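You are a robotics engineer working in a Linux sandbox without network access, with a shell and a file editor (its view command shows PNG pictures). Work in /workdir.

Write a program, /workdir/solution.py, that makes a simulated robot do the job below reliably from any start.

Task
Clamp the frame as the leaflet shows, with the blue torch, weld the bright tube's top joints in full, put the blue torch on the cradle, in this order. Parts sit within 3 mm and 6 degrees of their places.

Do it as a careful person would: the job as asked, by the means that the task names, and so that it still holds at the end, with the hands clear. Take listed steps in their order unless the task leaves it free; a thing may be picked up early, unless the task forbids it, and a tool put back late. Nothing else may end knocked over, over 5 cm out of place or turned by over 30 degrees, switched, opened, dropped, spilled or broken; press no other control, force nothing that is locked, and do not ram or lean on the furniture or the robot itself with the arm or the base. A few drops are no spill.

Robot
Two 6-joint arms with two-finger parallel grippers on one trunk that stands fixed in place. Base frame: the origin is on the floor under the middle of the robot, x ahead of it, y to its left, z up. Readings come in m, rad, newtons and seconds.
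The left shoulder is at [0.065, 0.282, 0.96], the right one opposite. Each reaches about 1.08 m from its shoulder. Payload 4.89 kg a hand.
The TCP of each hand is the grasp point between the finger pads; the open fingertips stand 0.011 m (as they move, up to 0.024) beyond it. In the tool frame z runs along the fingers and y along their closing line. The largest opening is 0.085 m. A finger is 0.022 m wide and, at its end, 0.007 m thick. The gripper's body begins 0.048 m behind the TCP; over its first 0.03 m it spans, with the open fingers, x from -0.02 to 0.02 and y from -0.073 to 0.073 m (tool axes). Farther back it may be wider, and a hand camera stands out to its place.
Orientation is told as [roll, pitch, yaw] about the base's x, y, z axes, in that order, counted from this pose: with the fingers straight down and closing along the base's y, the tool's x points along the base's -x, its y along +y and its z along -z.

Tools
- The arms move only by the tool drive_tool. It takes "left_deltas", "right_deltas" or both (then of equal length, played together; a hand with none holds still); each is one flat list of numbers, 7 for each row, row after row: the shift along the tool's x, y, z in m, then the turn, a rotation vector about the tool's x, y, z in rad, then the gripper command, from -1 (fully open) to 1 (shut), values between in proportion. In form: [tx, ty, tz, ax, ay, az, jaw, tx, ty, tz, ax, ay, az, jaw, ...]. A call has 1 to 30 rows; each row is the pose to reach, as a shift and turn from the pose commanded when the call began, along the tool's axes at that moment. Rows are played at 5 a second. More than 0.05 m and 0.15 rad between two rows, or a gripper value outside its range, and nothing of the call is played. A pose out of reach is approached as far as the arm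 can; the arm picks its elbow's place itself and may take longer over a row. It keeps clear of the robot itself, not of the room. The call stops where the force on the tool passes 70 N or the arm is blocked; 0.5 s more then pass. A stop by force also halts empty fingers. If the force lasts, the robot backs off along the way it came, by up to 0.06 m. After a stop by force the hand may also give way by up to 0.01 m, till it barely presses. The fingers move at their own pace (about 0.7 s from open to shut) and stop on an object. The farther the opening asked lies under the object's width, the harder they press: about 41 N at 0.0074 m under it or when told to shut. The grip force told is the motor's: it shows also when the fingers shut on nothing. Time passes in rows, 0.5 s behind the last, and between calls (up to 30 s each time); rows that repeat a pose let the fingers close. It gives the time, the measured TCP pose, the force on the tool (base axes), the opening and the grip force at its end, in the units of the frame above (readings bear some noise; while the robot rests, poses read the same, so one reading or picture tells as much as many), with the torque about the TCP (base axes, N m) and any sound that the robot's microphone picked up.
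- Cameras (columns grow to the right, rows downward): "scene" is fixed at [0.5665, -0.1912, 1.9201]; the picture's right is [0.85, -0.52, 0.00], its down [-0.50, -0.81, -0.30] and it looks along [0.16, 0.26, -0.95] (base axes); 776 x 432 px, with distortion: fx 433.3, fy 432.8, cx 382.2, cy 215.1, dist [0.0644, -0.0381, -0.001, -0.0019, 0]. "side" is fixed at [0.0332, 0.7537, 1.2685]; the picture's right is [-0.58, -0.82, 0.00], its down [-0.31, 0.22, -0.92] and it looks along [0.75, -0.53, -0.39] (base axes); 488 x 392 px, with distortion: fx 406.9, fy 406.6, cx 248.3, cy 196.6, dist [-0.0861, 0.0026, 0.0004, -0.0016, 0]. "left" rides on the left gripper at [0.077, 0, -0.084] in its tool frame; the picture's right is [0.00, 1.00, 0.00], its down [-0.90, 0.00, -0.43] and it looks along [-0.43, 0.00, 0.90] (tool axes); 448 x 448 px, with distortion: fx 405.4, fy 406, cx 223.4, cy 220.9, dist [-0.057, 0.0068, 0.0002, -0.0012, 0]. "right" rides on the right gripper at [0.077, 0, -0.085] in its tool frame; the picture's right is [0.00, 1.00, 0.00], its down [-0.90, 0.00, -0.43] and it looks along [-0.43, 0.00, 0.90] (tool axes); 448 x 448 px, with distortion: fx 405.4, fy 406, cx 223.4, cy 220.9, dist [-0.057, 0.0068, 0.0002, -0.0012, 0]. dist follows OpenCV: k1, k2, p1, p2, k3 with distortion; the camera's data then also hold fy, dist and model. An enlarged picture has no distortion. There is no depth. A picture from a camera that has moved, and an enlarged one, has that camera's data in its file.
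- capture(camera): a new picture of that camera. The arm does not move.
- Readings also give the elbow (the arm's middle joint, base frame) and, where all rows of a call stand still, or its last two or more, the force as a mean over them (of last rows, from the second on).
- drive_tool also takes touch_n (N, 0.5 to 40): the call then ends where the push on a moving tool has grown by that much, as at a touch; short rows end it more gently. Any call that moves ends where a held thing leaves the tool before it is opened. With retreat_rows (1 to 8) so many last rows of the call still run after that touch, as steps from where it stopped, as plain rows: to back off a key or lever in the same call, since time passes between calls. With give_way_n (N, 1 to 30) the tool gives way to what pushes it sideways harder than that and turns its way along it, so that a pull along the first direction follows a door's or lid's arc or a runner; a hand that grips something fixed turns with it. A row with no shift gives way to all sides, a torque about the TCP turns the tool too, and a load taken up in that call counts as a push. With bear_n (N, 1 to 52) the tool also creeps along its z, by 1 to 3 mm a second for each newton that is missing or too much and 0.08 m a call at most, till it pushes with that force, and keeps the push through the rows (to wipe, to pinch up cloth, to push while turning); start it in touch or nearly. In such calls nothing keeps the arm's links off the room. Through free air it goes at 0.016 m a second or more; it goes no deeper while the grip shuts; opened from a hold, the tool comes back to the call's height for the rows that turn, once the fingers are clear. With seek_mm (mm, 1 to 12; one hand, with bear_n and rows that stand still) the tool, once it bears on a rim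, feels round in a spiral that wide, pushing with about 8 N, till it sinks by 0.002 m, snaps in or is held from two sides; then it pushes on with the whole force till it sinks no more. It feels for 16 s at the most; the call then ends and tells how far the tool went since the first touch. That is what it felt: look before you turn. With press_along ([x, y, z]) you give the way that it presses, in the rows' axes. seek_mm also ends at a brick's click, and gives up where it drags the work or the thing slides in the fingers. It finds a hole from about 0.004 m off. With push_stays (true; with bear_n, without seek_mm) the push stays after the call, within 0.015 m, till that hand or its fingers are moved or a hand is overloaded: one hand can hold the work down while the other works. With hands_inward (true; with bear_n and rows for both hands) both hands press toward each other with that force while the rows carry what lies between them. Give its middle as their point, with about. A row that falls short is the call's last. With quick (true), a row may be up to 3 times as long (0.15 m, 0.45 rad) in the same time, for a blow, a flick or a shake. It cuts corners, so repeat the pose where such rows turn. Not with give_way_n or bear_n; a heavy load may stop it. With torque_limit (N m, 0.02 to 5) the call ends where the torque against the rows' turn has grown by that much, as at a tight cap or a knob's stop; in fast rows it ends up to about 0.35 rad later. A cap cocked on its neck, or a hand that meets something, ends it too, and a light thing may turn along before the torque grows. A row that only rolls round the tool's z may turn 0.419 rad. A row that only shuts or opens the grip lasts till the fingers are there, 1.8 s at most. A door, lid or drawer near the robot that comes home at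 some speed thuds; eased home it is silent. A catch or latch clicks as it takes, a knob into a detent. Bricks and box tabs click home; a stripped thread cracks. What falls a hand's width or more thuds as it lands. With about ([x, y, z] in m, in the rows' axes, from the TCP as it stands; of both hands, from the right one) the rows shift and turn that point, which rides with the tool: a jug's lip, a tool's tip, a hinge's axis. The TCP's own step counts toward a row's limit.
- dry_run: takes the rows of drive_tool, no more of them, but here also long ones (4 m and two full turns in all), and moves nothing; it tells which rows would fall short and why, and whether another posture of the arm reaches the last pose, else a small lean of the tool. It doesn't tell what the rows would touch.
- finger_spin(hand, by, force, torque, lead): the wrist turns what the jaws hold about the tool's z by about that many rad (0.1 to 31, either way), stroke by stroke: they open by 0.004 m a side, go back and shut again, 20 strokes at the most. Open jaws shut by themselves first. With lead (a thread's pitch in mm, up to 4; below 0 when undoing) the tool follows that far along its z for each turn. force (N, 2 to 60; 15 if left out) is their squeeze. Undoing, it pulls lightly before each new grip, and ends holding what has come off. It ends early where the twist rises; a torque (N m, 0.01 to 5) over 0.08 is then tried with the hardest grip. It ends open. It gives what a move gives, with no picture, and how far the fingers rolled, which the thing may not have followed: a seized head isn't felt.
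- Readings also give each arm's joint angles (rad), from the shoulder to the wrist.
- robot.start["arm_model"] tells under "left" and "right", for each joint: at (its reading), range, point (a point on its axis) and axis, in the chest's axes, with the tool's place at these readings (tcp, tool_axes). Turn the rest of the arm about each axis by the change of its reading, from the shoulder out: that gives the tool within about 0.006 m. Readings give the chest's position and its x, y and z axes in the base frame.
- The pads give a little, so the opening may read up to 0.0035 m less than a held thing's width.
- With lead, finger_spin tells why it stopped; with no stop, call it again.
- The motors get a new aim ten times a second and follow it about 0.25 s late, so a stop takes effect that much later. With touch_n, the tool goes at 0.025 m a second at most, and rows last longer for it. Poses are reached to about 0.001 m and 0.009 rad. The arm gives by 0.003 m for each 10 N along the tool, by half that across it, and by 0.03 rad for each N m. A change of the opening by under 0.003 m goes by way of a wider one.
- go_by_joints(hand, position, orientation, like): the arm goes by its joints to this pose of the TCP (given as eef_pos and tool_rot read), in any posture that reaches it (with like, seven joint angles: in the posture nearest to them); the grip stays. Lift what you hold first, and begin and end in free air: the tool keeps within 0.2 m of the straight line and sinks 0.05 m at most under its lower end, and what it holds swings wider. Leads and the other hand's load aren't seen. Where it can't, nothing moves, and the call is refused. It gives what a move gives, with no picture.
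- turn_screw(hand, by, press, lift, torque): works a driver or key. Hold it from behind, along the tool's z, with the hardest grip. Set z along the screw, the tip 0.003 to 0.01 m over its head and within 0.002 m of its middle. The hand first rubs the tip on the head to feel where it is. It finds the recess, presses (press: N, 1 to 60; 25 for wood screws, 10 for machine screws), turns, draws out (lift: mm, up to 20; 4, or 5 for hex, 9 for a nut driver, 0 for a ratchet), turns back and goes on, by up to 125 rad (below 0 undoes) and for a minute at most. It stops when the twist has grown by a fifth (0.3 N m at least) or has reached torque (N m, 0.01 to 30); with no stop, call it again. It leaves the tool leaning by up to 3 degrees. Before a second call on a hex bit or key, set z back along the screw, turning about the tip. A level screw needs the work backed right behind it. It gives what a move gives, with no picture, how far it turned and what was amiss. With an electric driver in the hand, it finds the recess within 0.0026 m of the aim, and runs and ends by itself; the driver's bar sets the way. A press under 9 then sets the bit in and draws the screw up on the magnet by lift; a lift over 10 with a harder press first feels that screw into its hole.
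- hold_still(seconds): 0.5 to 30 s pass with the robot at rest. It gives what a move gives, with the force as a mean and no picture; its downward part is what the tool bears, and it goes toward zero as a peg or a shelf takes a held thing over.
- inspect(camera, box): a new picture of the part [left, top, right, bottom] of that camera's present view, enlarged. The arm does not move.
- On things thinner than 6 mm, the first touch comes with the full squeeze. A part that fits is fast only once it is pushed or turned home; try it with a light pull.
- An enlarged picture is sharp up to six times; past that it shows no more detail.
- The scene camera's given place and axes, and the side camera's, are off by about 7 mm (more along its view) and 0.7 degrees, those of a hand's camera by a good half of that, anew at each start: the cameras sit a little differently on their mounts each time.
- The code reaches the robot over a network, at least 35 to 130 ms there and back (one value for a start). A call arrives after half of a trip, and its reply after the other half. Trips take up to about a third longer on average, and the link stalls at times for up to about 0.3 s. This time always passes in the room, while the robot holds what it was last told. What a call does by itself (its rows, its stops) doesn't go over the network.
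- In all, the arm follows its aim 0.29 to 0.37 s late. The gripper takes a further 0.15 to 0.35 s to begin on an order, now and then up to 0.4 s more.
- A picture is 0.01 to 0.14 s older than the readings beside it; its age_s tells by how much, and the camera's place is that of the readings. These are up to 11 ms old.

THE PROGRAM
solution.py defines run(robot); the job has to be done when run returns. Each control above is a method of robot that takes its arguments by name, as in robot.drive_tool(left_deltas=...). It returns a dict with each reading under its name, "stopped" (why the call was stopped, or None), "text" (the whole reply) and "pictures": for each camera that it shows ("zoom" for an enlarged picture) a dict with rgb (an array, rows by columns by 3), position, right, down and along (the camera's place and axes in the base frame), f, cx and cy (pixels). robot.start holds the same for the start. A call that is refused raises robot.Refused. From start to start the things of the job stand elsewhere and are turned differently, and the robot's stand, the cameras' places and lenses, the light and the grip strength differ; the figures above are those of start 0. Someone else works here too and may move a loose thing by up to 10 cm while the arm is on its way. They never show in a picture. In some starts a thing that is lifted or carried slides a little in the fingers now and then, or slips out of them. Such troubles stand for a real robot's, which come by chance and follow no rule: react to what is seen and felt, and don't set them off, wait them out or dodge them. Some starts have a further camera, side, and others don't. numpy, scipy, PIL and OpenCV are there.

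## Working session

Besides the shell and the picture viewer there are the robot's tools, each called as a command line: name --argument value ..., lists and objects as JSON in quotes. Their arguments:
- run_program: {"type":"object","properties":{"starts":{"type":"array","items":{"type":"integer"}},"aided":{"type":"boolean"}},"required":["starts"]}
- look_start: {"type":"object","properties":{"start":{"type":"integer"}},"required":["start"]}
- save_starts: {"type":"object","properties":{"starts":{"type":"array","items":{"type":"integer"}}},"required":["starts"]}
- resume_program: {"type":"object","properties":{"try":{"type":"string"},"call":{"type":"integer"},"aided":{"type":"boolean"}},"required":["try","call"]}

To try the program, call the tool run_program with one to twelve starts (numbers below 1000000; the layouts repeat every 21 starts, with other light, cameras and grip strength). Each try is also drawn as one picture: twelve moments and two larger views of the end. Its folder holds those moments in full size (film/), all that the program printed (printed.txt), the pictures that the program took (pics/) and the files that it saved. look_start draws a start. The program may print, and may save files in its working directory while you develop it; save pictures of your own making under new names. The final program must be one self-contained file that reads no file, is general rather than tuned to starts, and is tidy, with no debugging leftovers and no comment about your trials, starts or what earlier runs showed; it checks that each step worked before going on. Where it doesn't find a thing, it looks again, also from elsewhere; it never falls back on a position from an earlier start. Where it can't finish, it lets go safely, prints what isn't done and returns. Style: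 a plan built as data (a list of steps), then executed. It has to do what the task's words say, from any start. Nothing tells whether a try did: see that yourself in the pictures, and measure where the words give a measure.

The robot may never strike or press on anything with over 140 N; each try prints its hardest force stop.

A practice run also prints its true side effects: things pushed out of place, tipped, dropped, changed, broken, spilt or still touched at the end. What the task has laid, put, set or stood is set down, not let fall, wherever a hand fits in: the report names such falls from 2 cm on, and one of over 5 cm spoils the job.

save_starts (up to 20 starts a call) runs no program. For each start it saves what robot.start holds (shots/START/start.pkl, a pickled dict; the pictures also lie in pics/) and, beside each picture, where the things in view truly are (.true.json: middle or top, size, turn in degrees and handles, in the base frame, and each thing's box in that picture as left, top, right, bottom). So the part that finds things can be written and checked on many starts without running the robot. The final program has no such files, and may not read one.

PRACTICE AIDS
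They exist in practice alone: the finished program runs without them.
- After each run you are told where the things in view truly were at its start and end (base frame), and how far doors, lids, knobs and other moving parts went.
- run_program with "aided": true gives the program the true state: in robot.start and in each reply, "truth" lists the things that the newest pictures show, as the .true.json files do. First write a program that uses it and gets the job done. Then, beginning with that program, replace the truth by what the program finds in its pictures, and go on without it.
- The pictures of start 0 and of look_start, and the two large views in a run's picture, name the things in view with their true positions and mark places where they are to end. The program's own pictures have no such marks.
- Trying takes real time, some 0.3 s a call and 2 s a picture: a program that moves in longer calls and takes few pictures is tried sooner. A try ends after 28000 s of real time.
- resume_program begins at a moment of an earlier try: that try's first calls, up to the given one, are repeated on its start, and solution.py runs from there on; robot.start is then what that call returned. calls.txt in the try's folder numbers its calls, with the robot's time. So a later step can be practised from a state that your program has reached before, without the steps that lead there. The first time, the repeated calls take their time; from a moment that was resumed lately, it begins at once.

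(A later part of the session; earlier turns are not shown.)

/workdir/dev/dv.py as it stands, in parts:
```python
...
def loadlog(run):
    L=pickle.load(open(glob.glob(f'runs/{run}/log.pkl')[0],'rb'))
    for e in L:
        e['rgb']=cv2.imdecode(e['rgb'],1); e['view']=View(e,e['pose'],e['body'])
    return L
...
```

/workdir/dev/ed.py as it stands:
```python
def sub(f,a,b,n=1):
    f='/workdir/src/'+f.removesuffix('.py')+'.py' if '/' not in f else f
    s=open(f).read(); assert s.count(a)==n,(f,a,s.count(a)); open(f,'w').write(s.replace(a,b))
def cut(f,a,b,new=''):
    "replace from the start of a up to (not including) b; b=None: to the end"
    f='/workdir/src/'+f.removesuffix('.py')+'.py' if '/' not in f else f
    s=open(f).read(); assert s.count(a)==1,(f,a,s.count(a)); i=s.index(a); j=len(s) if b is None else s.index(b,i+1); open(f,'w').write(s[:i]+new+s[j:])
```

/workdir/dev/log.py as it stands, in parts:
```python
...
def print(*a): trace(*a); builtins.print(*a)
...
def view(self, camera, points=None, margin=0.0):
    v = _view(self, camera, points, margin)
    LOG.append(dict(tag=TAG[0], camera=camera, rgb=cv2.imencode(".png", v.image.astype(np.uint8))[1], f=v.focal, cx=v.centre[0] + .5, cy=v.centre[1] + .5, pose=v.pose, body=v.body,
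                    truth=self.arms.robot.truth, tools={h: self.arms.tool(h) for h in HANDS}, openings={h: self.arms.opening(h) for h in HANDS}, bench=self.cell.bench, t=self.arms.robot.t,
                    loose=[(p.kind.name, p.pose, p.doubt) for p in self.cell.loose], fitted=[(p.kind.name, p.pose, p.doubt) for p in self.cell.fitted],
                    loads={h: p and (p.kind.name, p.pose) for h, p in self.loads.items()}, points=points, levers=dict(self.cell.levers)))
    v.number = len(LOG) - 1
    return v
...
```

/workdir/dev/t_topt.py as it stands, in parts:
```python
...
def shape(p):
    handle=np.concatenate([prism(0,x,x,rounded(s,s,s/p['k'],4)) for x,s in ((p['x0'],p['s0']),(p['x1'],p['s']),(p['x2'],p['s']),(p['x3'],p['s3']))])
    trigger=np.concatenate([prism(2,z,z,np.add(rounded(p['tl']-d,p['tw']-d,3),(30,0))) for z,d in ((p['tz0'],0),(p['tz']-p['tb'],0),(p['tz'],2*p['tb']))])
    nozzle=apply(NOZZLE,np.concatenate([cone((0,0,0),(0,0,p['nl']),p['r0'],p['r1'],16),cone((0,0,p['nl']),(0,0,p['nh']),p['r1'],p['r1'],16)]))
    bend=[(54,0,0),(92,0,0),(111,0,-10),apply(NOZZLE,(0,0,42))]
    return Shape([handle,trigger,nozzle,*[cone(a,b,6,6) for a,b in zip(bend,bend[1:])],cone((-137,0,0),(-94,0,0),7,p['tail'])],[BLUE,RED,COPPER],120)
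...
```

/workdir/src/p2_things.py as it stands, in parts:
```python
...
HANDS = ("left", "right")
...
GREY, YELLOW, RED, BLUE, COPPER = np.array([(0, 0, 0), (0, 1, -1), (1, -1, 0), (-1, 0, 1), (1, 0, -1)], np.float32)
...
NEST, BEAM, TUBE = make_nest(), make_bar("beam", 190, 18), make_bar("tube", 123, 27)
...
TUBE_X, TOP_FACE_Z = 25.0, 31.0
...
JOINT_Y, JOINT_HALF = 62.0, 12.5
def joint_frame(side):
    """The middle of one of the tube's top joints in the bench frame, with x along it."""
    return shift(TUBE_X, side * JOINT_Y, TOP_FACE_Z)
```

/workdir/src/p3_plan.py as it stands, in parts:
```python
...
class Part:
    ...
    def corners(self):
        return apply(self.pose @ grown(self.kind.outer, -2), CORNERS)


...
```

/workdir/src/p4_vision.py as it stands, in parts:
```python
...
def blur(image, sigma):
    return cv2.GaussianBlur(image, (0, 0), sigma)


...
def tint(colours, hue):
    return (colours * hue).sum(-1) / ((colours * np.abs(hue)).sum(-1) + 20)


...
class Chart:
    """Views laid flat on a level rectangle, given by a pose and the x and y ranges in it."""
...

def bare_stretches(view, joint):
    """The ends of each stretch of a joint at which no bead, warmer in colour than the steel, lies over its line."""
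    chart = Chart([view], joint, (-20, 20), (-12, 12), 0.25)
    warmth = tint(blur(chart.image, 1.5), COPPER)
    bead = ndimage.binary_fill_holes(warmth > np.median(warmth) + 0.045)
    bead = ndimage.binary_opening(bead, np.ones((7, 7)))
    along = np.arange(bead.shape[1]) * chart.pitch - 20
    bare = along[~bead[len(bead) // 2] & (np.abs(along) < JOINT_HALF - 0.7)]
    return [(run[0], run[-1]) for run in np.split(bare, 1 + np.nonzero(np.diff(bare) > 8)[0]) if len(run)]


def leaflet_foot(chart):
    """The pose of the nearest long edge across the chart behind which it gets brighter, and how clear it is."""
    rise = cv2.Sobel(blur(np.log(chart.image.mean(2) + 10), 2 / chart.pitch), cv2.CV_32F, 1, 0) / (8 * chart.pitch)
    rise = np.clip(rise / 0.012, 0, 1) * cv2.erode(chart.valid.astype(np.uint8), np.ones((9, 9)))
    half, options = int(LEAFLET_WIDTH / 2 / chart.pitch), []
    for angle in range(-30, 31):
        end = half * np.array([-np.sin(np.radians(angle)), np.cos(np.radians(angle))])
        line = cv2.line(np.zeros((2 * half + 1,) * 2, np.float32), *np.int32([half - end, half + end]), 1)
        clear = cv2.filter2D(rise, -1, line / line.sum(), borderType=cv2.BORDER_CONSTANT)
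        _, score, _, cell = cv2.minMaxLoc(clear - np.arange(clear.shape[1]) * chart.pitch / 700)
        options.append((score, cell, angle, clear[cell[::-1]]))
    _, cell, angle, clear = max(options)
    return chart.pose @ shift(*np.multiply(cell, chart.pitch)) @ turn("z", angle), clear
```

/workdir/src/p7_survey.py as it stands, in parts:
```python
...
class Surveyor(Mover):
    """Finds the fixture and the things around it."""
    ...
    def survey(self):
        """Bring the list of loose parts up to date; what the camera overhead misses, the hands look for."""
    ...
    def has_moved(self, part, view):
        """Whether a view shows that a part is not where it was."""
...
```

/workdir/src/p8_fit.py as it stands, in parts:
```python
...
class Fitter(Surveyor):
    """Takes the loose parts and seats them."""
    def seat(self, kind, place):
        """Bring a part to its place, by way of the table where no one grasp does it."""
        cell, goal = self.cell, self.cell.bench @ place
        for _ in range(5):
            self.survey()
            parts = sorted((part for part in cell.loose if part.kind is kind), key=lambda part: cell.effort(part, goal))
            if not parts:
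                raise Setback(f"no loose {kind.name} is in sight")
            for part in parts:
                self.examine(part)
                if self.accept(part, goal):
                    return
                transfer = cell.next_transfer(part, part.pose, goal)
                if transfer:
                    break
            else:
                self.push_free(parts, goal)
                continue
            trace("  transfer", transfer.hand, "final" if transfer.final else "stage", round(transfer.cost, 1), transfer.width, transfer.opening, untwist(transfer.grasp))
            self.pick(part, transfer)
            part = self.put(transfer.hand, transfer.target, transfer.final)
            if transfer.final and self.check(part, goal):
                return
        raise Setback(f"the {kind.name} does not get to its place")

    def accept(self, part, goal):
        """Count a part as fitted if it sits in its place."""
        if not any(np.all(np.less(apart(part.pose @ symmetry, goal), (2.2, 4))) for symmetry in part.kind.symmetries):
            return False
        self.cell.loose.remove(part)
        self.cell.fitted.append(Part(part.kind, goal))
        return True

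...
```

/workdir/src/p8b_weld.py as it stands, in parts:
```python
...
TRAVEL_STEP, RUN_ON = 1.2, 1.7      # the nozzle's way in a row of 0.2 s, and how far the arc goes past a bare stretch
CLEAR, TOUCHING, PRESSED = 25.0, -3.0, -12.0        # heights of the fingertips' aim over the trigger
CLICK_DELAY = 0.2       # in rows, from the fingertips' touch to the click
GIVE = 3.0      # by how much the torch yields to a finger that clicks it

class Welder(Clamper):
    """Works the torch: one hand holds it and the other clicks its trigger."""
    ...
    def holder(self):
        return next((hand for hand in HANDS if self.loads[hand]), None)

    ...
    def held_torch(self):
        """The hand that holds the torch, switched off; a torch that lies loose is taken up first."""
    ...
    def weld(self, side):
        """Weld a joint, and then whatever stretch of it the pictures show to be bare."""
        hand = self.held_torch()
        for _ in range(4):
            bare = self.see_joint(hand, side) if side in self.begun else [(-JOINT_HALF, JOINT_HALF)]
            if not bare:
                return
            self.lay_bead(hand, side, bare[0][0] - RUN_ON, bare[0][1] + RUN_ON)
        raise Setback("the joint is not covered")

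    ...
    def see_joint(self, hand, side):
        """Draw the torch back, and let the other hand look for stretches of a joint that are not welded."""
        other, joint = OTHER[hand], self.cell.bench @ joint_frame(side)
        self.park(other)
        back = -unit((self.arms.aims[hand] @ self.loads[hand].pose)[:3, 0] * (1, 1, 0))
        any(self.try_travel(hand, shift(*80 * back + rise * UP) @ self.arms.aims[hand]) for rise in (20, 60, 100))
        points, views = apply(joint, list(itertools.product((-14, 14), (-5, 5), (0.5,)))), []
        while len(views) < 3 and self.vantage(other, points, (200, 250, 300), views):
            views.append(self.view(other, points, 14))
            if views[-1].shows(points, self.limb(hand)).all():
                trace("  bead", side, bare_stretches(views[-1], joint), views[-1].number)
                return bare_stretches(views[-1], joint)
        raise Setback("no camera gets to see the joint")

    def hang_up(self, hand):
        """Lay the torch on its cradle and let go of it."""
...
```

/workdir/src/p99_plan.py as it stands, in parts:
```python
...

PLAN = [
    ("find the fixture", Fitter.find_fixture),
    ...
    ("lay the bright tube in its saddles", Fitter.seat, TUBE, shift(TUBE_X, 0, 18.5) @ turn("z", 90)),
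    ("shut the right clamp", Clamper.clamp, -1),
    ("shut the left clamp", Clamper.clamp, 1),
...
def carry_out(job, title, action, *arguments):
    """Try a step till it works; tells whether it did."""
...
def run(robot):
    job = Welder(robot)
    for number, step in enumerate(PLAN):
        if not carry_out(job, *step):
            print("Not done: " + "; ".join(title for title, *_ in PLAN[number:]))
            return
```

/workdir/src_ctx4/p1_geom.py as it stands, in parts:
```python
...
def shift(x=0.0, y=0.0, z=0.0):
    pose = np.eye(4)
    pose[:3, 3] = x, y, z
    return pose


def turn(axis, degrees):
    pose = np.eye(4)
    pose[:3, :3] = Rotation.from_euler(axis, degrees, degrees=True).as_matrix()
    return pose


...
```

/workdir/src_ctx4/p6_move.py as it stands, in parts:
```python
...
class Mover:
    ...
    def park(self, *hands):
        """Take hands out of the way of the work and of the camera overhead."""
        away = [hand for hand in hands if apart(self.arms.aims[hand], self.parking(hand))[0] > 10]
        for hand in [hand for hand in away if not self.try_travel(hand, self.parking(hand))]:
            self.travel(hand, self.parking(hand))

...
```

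```bash
cd /workdir; cat > /tmp/e.py <<'EOF'
exec(open('dev/ed.py').read())
sub('p8b_weld','25.0, -3.0, -12.0','25.0, -3.0, -15.0')
sub('p8b_weld','GIVE = 3.0 ','GIVE = 5.3 ')
sub('p8b_weld','CLICK_DELAY = 0.2','CLICK_DELAY = 0.4')
cut('p4_vision','def bare_stretches','def leaflet_foot','''def judge_bead(view, joint):
    """The ends of each stretch of a joint that no bead covers, and whether the bead is dull brown anywhere.

    A sound bead is a little warmer in colour than the steel, a spoilt one much warmer.
    """
    chart = Chart([view], joint, (-20, 20), (-12, 12), 0.25)
    warmth = tint(blur(chart.image, 1.5), COPPER)
    bead, brown = (ndimage.binary_opening(ndimage.binary_fill_holes(warmth > np.median(warmth) + more), np.ones((size, size)))
                   for more, size in ((0.045, 7), (0.155, 13)))
    along = np.arange(bead.shape[1]) * chart.pitch - 20
    middle, across = len(bead) // 2, np.abs(along) < JOINT_HALF - 0.7
    bare = along[across & ~bead[middle]]
    stretches = [(run[0], run[-1]) for run in np.split(bare, 1 + np.nonzero(np.diff(bare) > 8)[0]) if len(run)]
    return stretches, brown[middle, across].any()


''')
sub('p8b_weld','''            bare = self.see_joint(hand, side) if side in self.begun else [(-JOINT_HALF, JOINT_HALF)]
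            if not bare:
                return
''','''            bare, brown = self.see_joint(hand, side) if side in self.begun else ([(-JOINT_HALF, JOINT_HALF)], False)
            if brown and not bare:
                print("Not done: a sound weld; part of this bead is dull brown, which no further pass mends")
            if not bare:
                return
''')
sub('p8b_weld','bare_stretches','judge_bead',2)
sub('p8b_weld','let the other hand look for stretches of a joint that are not welded','judge the bead on a joint through the other hand\'s camera')
open('src/p8b_weld.py','a').write('''
    def let_go(self):
        if self.holder():
            self.hang_up(self.held_torch())
        self.park(*HANDS)
''')
sub('p8_fit','''        for _ in range(5):
            self.survey()
''','''        for _ in range(5):
            if any(np.allclose(part.pose, goal) for part in cell.fitted):
                return
            self.survey()
''')
sub('p8_fit','''    def accept(self''','''    def check_frame(self, seats):
        """Look at the fitted bars once more, and seat again any that has been pushed from its place."""
        self.park(*HANDS)
        for part in [part for part in self.cell.fitted if part.kind is not NEST]:
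            if self.has_moved(part, self.view("scene", part.corners(), 25)):
                self.cell.fitted.remove(part)
                self.cell.loose.append(Part(part.kind, part.pose, 2.0))
        for kind, place in seats:
            self.seat(kind, place)

    def accept(self''')
cut('p99_plan','PLAN = [','    ("shut the right clamp"','''LOADING = [
    ("seat the far left nest", Fitter.seat, NEST, shift(75, 75)),
    ("seat the far right nest", Fitter.seat, NEST, shift(75, -75)),
    ("seat the near left nest", Fitter.seat, NEST, shift(-75, 75) @ turn("z", 180)),
    ("seat the near right nest", Fitter.seat, NEST, shift(-75, -75) @ turn("z", 180)),
    ("lay the right beam in its nests", Fitter.seat, BEAM, shift(0, -75, 18.5)),
    ("lay the left beam in its nests", Fitter.seat, BEAM, shift(0, 75, 18.5)),
    ("lay the bright tube in its saddles", Fitter.seat, TUBE, shift(TUBE_X, 0, 18.5) @ turn("z", 90)),
]
PLAN = [
    ("find the fixture", Surveyor.find_fixture),
    *LOADING,
    ("check the frame", Fitter.check_frame, [step[2:] for step in LOADING]),
''')
sub('p99_plan','''            print("Not done: "''','''            carry_out(job, "let go", Welder.let_go)
            print("Not done: "''')
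EOF
python3 /tmp/e.py; cat > /tmp/a.py <<'EOF'
exec(open('dev/dv.py').read())
for run,ns in (('020_start0',((7,1),(15,-1),(23,-1),(31,1))),('019_start0',((18,1),(26,-1))),('018_start0',((3,-1),(11,-1),(12,-1),(10,-1),(10,1),(8,1),(9,1)))):
    L=loadlog(run)
    for n,s in ns: print(run,n,judge_bead(L[n]['view'],L[n]['bench']@joint_frame(s)))
EOF
python3 /tmp/a.py; ./build.sh dev/log.py dev/main.py
```

```text
020_start0 7 ([], np.True_)
020_start0 15 ([(np.float64(-1.25), np.float64(11.75))], np.True_)
020_start0 23 ([], np.True_)
020_start0 31 ([], np.True_)
019_start0 18 ([], np.False_)
019_start0 26 ([], np.False_)
018_start0 3 ([], np.False_)
018_start0 11 ([], np.False_)
018_start0 12 ([], np.False_)
018_start0 10 ([(np.float64(11.75), np.float64(11.75))], np.False_)
018_start0 10 ([(np.float64(11.0), np.float64(11.75))], np.False_)
018_start0 8 ([(np.float64(10.5), np.float64(11.75))], np.False_)
018_start0 9 ([(np.float64(11.5), np.float64(11.75))], np.False_)
```

run_program --starts '[1,2,3,4,5,6]' --aided true

```text
start 1: the program ran to its end; ended at 1185 s after 474 calls; force stops 0; side effects: small torch is still touched; picture: runs/022_start1/film.png
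truly, at the start (base frame, m): yellow nest middle [0.695, 0.396, 0.756], turned -89.0 degrees; yellow nest middle [0.639, 0.084, 0.757], turned 57.0 degrees; yellow nest middle [0.712, -0.031, 0.756], turned 0.0 degrees; yellow nest middle [0.743, -0.314, 0.756], turned -1.0 degrees; dark beam middle [0.928, 0.328, 0.752], turned 160.0 degrees; dark beam middle [0.905, 0.523, 0.752], turned 135.0 degrees; bright tube middle [0.739, 0.291, 0.752], turned 122.0 degrees; blue torch middle [0.925, -0.309, 0.806], turned -90.0 degrees; cradle top [0.925, -0.32, 0.813], turned -90.0 degrees; left fixture clamp arm middle [0.817, 0.168, 0.861], turned to 80.0 degrees (shut -2.0, open 82.0); left fixture clamp lever middle [0.817, 0.263, 0.833], turned to 60.0 degrees (shut 0.0, open 60.0); right fixture clamp lever middle [0.817, -0.163, 0.833], turned to 60.0 degrees (shut 0.0, open 60.0); right fixture clamp arm middle [0.817, -0.068, 0.861], turned to 80.0 degrees (shut -2.0, open 82.0); blue torch trigger middle [0.925, -0.29, 0.853], slid to -0.0 (shut 0.0, open 0.005)
truly, at the end (base frame, m): yellow nest middle [0.767, 0.125, 0.776], turned -90.0 degrees; yellow nest middle [0.923, 0.125, 0.776], turned 90.0 degrees; yellow nest middle [0.767, -0.025, 0.776], turned -90.0 degrees; yellow nest middle [0.923, -0.025, 0.776], turned 90.0 degrees; dark beam middle [0.845, -0.024, 0.79], turned 180.0 degrees; dark beam middle [0.846, 0.126, 0.79], turned 0.0 degrees; bright tube middle [0.87, 0.05, 0.79], turned 90.0 degrees; blue torch middle [0.927, -0.309, 0.837], turned -89.0 degrees; cradle top [0.925, -0.32, 0.813], turned -90.0 degrees; blue torch trigger middle [0.925, -0.287, 0.882], slid to -0.0 (shut 0.0, open 0.005); blue torch lead middle [1.04, -0.506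, 0.768]; orange welder dial middle [1.158, -0.318, 0.88], turned to -0.0 degrees (shut -120.0, open 120.0); orange welder switch middle [1.158, -0.244, 0.88], turned to 90.0 degrees (shut 0.0, open 90.0); right fixture clamp lever middle [0.817, -0.102, 0.871], turned to -0.0 degrees (shut 0.0, open 60.0); right fixture clamp arm middle [0.817, -0.04, 0.823], turned to 0.0 degrees (shut -2.0, open 82.0)
truly, parts that move: left fixture clamp arm turns from -2 (shut) to 82 (open) degrees: 80 at the start, 0 to 80 on the way, 0 at the end; left fixture clamp lever turns from 0 (shut) to 60 (open) degrees: 60 at the start, -0 to 60 on the way, 0 at the end; right fixture clamp lever turns from 0 (shut) to 60 (open) degrees: 60 at the start, -0 to 60 on the way, -0 at the end; right fixture clamp arm turns from -2 (shut) to 82 (open) degrees: 80 at the start, 0 to 80 on the way, 0 at the end; blue torch trigger slides from 0 (shut) to 5 (open) mm: -0 at the start, -0 to 1.1 on the way, -0 at the end; orange welder switch turns from 0 (shut) to 90 (open) degrees: 90 at the start, 90 to 90 on the way, 90 at the end; orange welder dial turns from -120 (shut) to 120 (open) degrees: -0 at the start, -0 to -0 on the way, -0 at the end
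lay the left beam in its nests: the fingers did not close well on the beam
lay the bright tube in its saddles: the tube cannot be put in its place as it is held
weld the left joint: the joint is not covered
lay the torch on its cradle: the torch cannot be put in its place as it is held
lay the torch on its cradle: the torch cannot be put in its place as it is held
lay the torch on its cradle: the cradle is out of reach as the torch is held
lay the torch on its cradle: the cradle is out of reach as the torch is held
lay the torch on its cradle: the cradle is out of reach as the torch is held
lay the torch on its cradle: the cradle is out of reach as the torch is held
NOT DONE

start 2: the program ran to its end; ended at 1204 s after 479 calls; force stops 0; side effects: none; picture: runs/022_start2/film.png
truly, at the start (base frame, m): yellow nest middle [0.683, 0.018, 0.754], turned 12.0 degrees; yellow nest middle [0.819, -0.346, 0.756], turned 41.0 degrees; yellow nest middle [0.909, -0.31, 0.756], turned -100.0 degrees; yellow nest middle [1.036, -0.203, 0.756], turned -64.0 degrees; dark beam middle [0.912, 0.247, 0.752], turned 167.0 degrees; dark beam middle [0.95, 0.322, 0.752], turned 1.0 degrees; bright tube middle [0.946, 0.421, 0.752], turned 0.0 degrees; blue torch middle [0.975, -0.409, 0.806], turned -90.0 degrees; cradle top [0.975, -0.42, 0.813], turned -90.0 degrees; right fixture clamp lever middle [0.867, -0.263, 0.833], turned to 60.0 degrees (shut 0.0, open 60.0); right fixture clamp arm middle [0.867, -0.168, 0.861], turned to 80.0 degrees (shut -2.0, open 82.0); left fixture clamp arm middle [0.867, 0.068, 0.861], turned to 80.0 degrees (shut -2.0, open 82.0); left fixture clamp lever middle [0.867, 0.163, 0.833], turned to 60.0 degrees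 (shut 0.0, open 60.0); blue torch trigger middle [0.975, -0.39, 0.853], slid to -0.0 (shut 0.0, open 0.005)
truly, at the end (base frame, m): yellow nest middle [0.973, 0.025, 0.776], turned 90.0 degrees; yellow nest middle [0.973, -0.125, 0.776], turned 90.0 degrees; yellow nest middle [0.817, 0.025, 0.776], turned -90.0 degrees; yellow nest middle [0.817, -0.125, 0.776], turned -90.0 degrees; dark beam middle [0.895, -0.125, 0.79], turned 180.0 degrees; dark beam middle [0.894, 0.025, 0.79], turned 0.0 degrees; bright tube middle [0.919, -0.05, 0.79], turned 90.0 degrees; blue torch middle [0.975, -0.409, 0.806], turned -90.0 degrees; cradle top [0.975, -0.42, 0.813], turned -90.0 degrees; left fixture clamp lever middle [0.867, 0.102, 0.871], turned to 0.0 degrees (shut 0.0, open 60.0); left fixture clamp arm middle [0.867, 0.04, 0.823], turned to 0.0 degrees (shut -2.0, open 82.0); right fixture clamp arm middle [0.867, -0.14, 0.823], turned to 0.0 degrees (shut -2.0, open 82.0); right fixture clamp lever middle [0.867, -0.202, 0.871], turned to 0.0 degrees (shut 0.0, open 60.0); leaflet middle [1.288, 0.143, 0.873], turned -72.0 degrees
truly, parts that move: right fixture clamp lever turns from 0 (shut) to 60 (open) degrees: 60 at the start, -0 to 60 on the way, 0 at the end; right fixture clamp arm turns from -2 (shut) to 82 (open) degrees: 80 at the start, 0 to 80 on the way, 0 at the end; left fixture clamp arm turns from -2 (shut) to 82 (open) degrees: 80 at the start, 0 to 80 on the way, 0 at the end; left fixture clamp lever turns from 0 (shut) to 60 (open) degrees: 60 at the start, -0 to 60 on the way, 0 at the end; blue torch trigger slides from 0 (shut) to 5 (open) mm: -0 at the start, -0 to -0 on the way, -0 at the end; orange welder switch turns from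 0 (shut) to 90 (open) degrees: 90 at the start, 90 to 90 on the way, 90 at the end; orange welder dial turns from -120 (shut) to 120 (open) degrees: -0 at the start, -0 to -0 on the way, -0 at the end
seat the near left nest: the nest cannot be put in its place as it is held
shut the left clamp: the clamp does not stay shut
shut the left clamp: the clamp does not stay shut
shut the left clamp: the clamp does not stay shut
shut the left clamp: the clamp does not stay shut
shut the left clamp: the clamp does not stay shut
shut the left clamp: the clamp does not stay shut
NOT DONE

start 3: the program ran to its end; ended at 975 s after 391 calls; force stops 0; side effects: none; picture: runs/022_start3/film.png
truly, at the start (base frame, m): yellow nest middle [0.65, 0.198, 0.754], turned 61.0 degrees; yellow nest middle [0.634, -0.073, 0.754], turned 37.0 degrees; yellow nest middle [0.755, -0.37, 0.756], turned -172.0 degrees; yellow nest middle [0.846, -0.257, 0.756], turned -93.0 degrees; dark beam middle [0.884, 0.282, 0.752], turned 167.0 degrees; dark beam middle [0.84, 0.445, 0.752], turned -68.0 degrees; bright tube middle [0.734, 0.322, 0.752], turned 103.0 degrees; blue torch middle [0.925, -0.359, 0.806], turned -90.0 degrees; cradle top [0.925, -0.37, 0.813], turned -90.0 degrees; left fixture clamp arm middle [0.817, 0.118, 0.861], turned to 80.0 degrees (shut -2.0, open 82.0); left fixture clamp lever middle [0.817, 0.213, 0.833], turned to 60.0 degrees (shut 0.0, open 60.0); blue torch trigger middle [0.925, -0.34, 0.853], slid to -0.0 (shut 0.0, open 0.005); right fixture clamp lever middle [0.817, -0.213, 0.833], turned to 60.0 degrees (shut 0.0, open 60.0); right fixture clamp arm middle [0.817, -0.118, 0.861], turned to 80.0 degrees (shut -2.0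, open 82.0)
truly, at the end (base frame, m): yellow nest middle [0.767, -0.075, 0.776], turned -90.0 degrees; yellow nest middle [0.923, 0.075, 0.776], turned 90.0 degrees; yellow nest middle [0.767, 0.075, 0.776], turned -90.0 degrees; yellow nest middle [0.923, -0.075, 0.776], turned 90.0 degrees; dark beam middle [0.846, -0.076, 0.79], turned -180.0 degrees; dark beam middle [0.844, 0.076, 0.79], turned 180.0 degrees; bright tube middle [0.869, -0.001, 0.79], turned 90.0 degrees; blue torch middle [0.925, -0.358, 0.806], turned -90.0 degrees; cradle top [0.925, -0.37, 0.813], turned -90.0 degrees
truly, parts that move: left fixture clamp arm turns from -2 (shut) to 82 (open) degrees: 80 at the start, 0 to 80 on the way, 0 at the end; left fixture clamp lever turns from 0 (shut) to 60 (open) degrees: 60 at the start, -0 to 60 on the way, 0 at the end; blue torch trigger slides from 0 (shut) to 5 (open) mm: -0 at the start, -0 to -0 on the way, -0 at the end; right fixture clamp lever turns from 0 (shut) to 60 (open) degrees: 60 at the start, -0 to 60 on the way, 0 at the end; right fixture clamp arm turns from -2 (shut) to 82 (open) degrees: 80 at the start, 0 to 80 on the way, 0 at the end; orange welder switch turns from 0 (shut) to 90 (open) degrees: 90 at the start, 90 to 90 on the way, 90 at the end; orange welder dial turns from -120 (shut) to 120 (open) degrees: -0 at the start, -0 to -0 on the way, -0 at the end
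== end   call 391 t 975 real 1748

start 4: the program ran to its end; ended at 673 s after 277 calls; force stops 0; side effects: none; picture: runs/022_start4/film.png
truly, at the start (base frame, m): yellow nest middle [0.676, 0.082, 0.757], turned 0.0 degrees; yellow nest middle [1.022, -0.085, 0.756], turned -18.0 degrees; yellow nest middle [0.631, -0.165, 0.754], turned -162.0 degrees; yellow nest middle [0.719, -0.39, 0.756], turned 72.0 degrees; dark beam middle [1.038, 0.201, 0.752], turned 94.0 degrees; dark beam middle [0.831, 0.142, 0.752], turned -180.0 degrees; bright tube middle [0.69, 0.192, 0.752], turned -172.0 degrees; blue torch middle [0.925, -0.409, 0.806], turned -90.0 degrees; cradle top [0.925, -0.42, 0.813], turned -90.0 degrees; left fixture clamp arm middle [0.817, 0.068, 0.861], turned to 80.0 degrees (shut -2.0, open 82.0); right fixture clamp lever middle [0.817, -0.263, 0.833], turned to 60.0 degrees (shut 0.0, open 60.0); left fixture clamp lever middle [0.817, 0.163, 0.833], turned to 60.0 degrees (shut 0.0, open 60.0); right fixture clamp arm middle [0.817, -0.168, 0.861], turned to 80.0 degrees (shut -2.0, open 82.0); blue torch trigger middle [0.925, -0.39, 0.853], slid to -0.0 (shut 0.0, open 0.005)
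truly, at the end (base frame, m): yellow nest middle [0.923, 0.025, 0.776], turned 90.0 degrees; yellow nest middle [0.768, -0.125, 0.776], turned -90.0 degrees; yellow nest middle [0.767, 0.025, 0.776], turned -90.0 degrees; yellow nest middle [0.923, -0.125, 0.776], turned 90.0 degrees; dark beam middle [1.016, 0.119, 0.752], turned 93.0 degrees; dark beam middle [0.831, 0.142, 0.752], turned -180.0 degrees; bright tube middle [0.69, 0.192, 0.752], turned -172.0 degrees; blue torch middle [0.925, -0.409, 0.806], turned -90.0 degrees; cradle top [0.925, -0.42, 0.813], turned -90.0 degrees; left fixture clamp lever middle [0.817, 0.163, 0.833], turned to 60.0 degrees (shut 0.0, open 60.0); leaflet middle [1.209, 0.142, 0.872], turned -89.0 degrees; left fixture clamp arm middle [0.817, 0.068, 0.861], turned to 80.0 degrees (shut -2.0, open 82.0); right fixture clamp arm middle [0.817, -0.168, 0.861], turned to 80.0 degrees (shut -2.0, open 82.0); right fixture clamp lever middle [0.817, -0.263, 0.833], turned to 60.0 degrees (shut 0.0, open 60.0)
truly, parts that move: left fixture clamp arm turns from -2 (shut) to 82 (open) degrees: 80 at the start, 80 to 80 on the way, 80 at the end; right fixture clamp lever turns from 0 (shut) to 60 (open) degrees: 60 at the start, 60 to 60 on the way, 60 at the end; left fixture clamp lever turns from 0 (shut) to 60 (open) degrees: 60 at the start, 60 to 60 on the way, 60 at the end; right fixture clamp arm turns from -2 (shut) to 82 (open) degrees: 80 at the start, 80 to 80 on the way, 80 at the end; blue torch trigger slides from 0 (shut) to 5 (open) mm: -0 at the start, -0 to -0 on the way, -0 at the end; orange welder switch turns from 0 (shut) to 90 (open) degrees: 90 at the start, 90 to 90 on the way, 90 at the end; orange welder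 dial turns from -120 (shut) to 120 (open) degrees: -0 at the start, -0 to -0 on the way, -0 at the end
lay the right beam in its nests: the fingers did not close well on the beam
lay the right beam in its nests: the hand met something on its way in
lay the right beam in its nests: the fingers did not close well on the beam
lay the right beam in its nests: the fingers did not close well on the beam
lay the right beam in its nests: the fingers did not close well on the beam
lay the right beam in its nests: the fingers did not close well on the beam
NOT DONE

start 5: the program ran to its end; ended at 1097 s after 427 calls; force stops 0; side effects: small torch is still touched; picture: runs/022_start5/film.png
truly, at the start (base frame, m): yellow nest middle [0.738, 0.28, 0.756], turned 155.0 degrees; yellow nest middle [0.807, 0.339, 0.756], turned -7.0 degrees; yellow nest middle [0.77, -0.17, 0.756], turned -124.0 degrees; yellow nest middle [0.78, -0.369, 0.756], turned -174.0 degrees; dark beam middle [0.847, 0.41, 0.752], turned -177.0 degrees; dark beam middle [0.954, 0.264, 0.752], turned -23.0 degrees; bright tube middle [0.99, 0.514, 0.752], turned 23.0 degrees; blue torch middle [0.925, -0.309, 0.806], turned -90.0 degrees; cradle top [0.925, -0.32, 0.813], turned -90.0 degrees; left fixture clamp arm middle [0.817, 0.168, 0.861], turned to 80.0 degrees (shut -2.0, open 82.0); left fixture clamp lever middle [0.817, 0.263, 0.833], turned to 60.0 degrees (shut 0.0, open 60.0); right fixture clamp lever middle [0.817, -0.163, 0.833], turned to 60.0 degrees (shut 0.0, open 60.0); right fixture clamp arm middle [0.817, -0.068, 0.861], turned to 80.0 degrees (shut -2.0, open 82.0); blue torch trigger middle [0.925, -0.29, 0.853], slid to -0.0 (shut 0.0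, open 0.005)
truly, at the end (base frame, m): yellow nest middle [0.767, 0.125, 0.776], turned -90.0 degrees; yellow nest middle [0.923, 0.125, 0.776], turned 90.0 degrees; yellow nest middle [0.767, -0.025, 0.776], turned -90.0 degrees; yellow nest middle [0.922, -0.025, 0.776], turned 90.0 degrees; dark beam middle [0.846, 0.125, 0.79], turned -180.0 degrees; dark beam middle [0.845, -0.025, 0.79], turned 0.0 degrees; bright tube middle [0.869, 0.051, 0.79], turned -90.0 degrees; blue torch middle [0.927, -0.308, 0.834], turned -89.0 degrees; cradle top [0.925, -0.32, 0.813], turned -90.0 degrees; blue torch trigger middle [0.925, -0.289, 0.88], slid to -0.0 (shut 0.0, open 0.005); blue torch lead middle [1.048, -0.503, 0.766]; orange welder dial middle [1.158, -0.318, 0.88], turned to -0.0 degrees (shut -120.0, open 120.0); orange welder switch middle [1.158, -0.244, 0.88], turned to 90.0 degrees (shut 0.0, open 90.0); right fixture clamp lever middle [0.817, -0.102, 0.871], turned to 0.0 degrees (shut 0.0, open 60.0); right fixture clamp arm middle [0.817, -0.04, 0.823], turned to 0.0 degrees (shut -2.0, open 82.0)
truly, parts that move: left fixture clamp arm turns from -2 (shut) to 82 (open) degrees: 80 at the start, 0 to 80 on the way, 0 at the end; left fixture clamp lever turns from 0 (shut) to 60 (open) degrees: 60 at the start, -0 to 60 on the way, 0 at the end; right fixture clamp lever turns from 0 (shut) to 60 (open) degrees: 60 at the start, -0 to 60 on the way, 0 at the end; right fixture clamp arm turns from -2 (shut) to 82 (open) degrees: 80 at the start, 0 to 80 on the way, 0 at the end; blue torch trigger slides from 0 (shut) to 5 (open) mm: -0 at the start, -0 to -0 on the way, -0 at the end; orange welder switch turns from 0 (shut) to 90 (open)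 degrees: 90 at the start, 90 to 90 on the way, 90 at the end; orange welder dial turns from -120 (shut) to 120 (open) degrees: -0 at the start, -0 to -0 on the way, -0 at the end
Not done: a sound weld; part of this bead is dull brown, which no further pass mends
lay the torch on its cradle: the torch is not seen in the fingers
lay the torch on its cradle: the torch is not seen in the fingers
lay the torch on its cradle: the torch cannot be put in its place as it is held
lay the torch on its cradle: the torch cannot be put in its place as it is held
lay the torch on its cradle: the torch cannot be put in its place as it is held
lay the torch on its cradle: the cradle is out of reach as the torch is held
NOT DONE

start 6: the program ran to its end; ended at 1411 s after 562 calls; force stops 0; side effects: small torch is still touched; picture: runs/022_start6/film.png
truly, at the start (base frame, m): yellow nest middle [0.877, 0.407, 0.756], turned 106.0 degrees; yellow nest middle [0.791, 0.303, 0.756], turned -134.0 degrees; yellow nest middle [0.781, -0.186, 0.756], turned 6.0 degrees; yellow nest middle [0.832, -0.111, 0.756], turned 95.0 degrees; dark beam middle [0.915, 0.58, 0.752], turned -171.0 degrees; dark beam middle [0.79, 0.486, 0.752], turned 163.0 degrees; bright tube middle [0.745, 0.409, 0.752], turned 5.0 degrees; blue torch middle [0.925, -0.259, 0.806], turned -90.0 degrees; cradle top [0.925, -0.27, 0.813], turned -90.0 degrees; left fixture clamp lever middle [0.817, 0.313, 0.833], turned to 60.0 degrees (shut 0.0, open 60.0); right fixture clamp lever middle [0.817, -0.113, 0.833], turned to 60.0 degrees (shut 0.0, open 60.0); left fixture clamp arm middle [0.817, 0.218, 0.861], turned to 80.0 degrees (shut -2.0, open 82.0); right fixture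 clamp arm middle [0.817, -0.018, 0.861], turned to 80.0 degrees (shut -2.0, open 82.0); blue torch trigger middle [0.925, -0.24, 0.853], slid to -0.0 (shut 0.0, open 0.005)
truly, at the end (base frame, m): yellow nest middle [0.923, 0.175, 0.776], turned 90.0 degrees; yellow nest middle [0.767, 0.025, 0.776], turned -90.0 degrees; yellow nest middle [0.767, 0.175, 0.776], turned -90.0 degrees; yellow nest middle [0.923, 0.025, 0.776], turned 90.0 degrees; dark beam middle [0.846, 0.175, 0.79], turned -180.0 degrees; dark beam middle [0.844, 0.025, 0.79], turned 180.0 degrees; bright tube middle [0.87, 0.1, 0.79], turned -90.0 degrees; blue torch middle [0.927, -0.259, 0.835], turned -89.0 degrees; cradle top [0.925, -0.27, 0.813], turned -90.0 degrees; blue torch trigger middle [0.925, -0.24, 0.881], slid to -0.0 (shut 0.0, open 0.005); right fixture clamp lever middle [0.817, -0.052, 0.871], turned to 0.0 degrees (shut 0.0, open 60.0); right fixture clamp arm middle [0.817, 0.01, 0.823], turned to 0.0 degrees (shut -2.0, open 82.0); blue torch lead middle [1.048, -0.453, 0.766]; orange welder dial middle [1.158, -0.268, 0.88], turned to -0.0 degrees (shut -120.0, open 120.0); orange welder switch middle [1.158, -0.194, 0.88], turned to 90.0 degrees (shut 0.0, open 90.0); left fixture clamp arm middle [0.817, 0.19, 0.823], turned to 0.0 degrees (shut -2.0, open 82.0)
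truly, parts that move: left fixture clamp lever turns from 0 (shut) to 60 (open) degrees: 60 at the start, -0 to 60 on the way, 0 at the end; right fixture clamp lever turns from 0 (shut) to 60 (open) degrees: 60 at the start, -0 to 60 on the way, 0 at the end; left fixture clamp arm turns from -2 (shut) to 82 (open) degrees: 80 at the start, 0 to 80 on the way, 0 at the end; right fixture clamp arm turns from -2 (shut) to 82 (open) degrees: 80 at the start, 0 to 80 on the way, 0 at the end; blue torch trigger slides from 0 (shut) to 5 (open) mm: -0 at the start, -0 to -0 on the way, -0 at the end; orange welder switch turns from 0 (shut) to 90 (open) degrees: 90 at the start, 90 to 90 on the way, 90 at the end; orange welder dial turns from -120 (shut) to 120 (open) degrees: -0 at the start, -0 to -0 on the way, -0 at the end
seat the near right nest: stopped in row 11 (left hand): the held thing left the tool; the commanded pose is now the measured one
seat the near right nest: the fingers did not close well on the nest
seat the near right nest: the nest is not seen in the fingers
lay the torch on its cradle: the torch cannot be put in its place as it is held
lay the torch on its cradle: the torch cannot be put in its place as it is held
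lay the torch on its cradle: the torch cannot be put in its place as it is held
lay the torch on its cradle: the torch is not seen in the fingers
lay the torch on its cradle: the torch is not seen in the fingers
lay the torch on its cradle: the torch cannot be put in its place as it is held
NOT DONE
```

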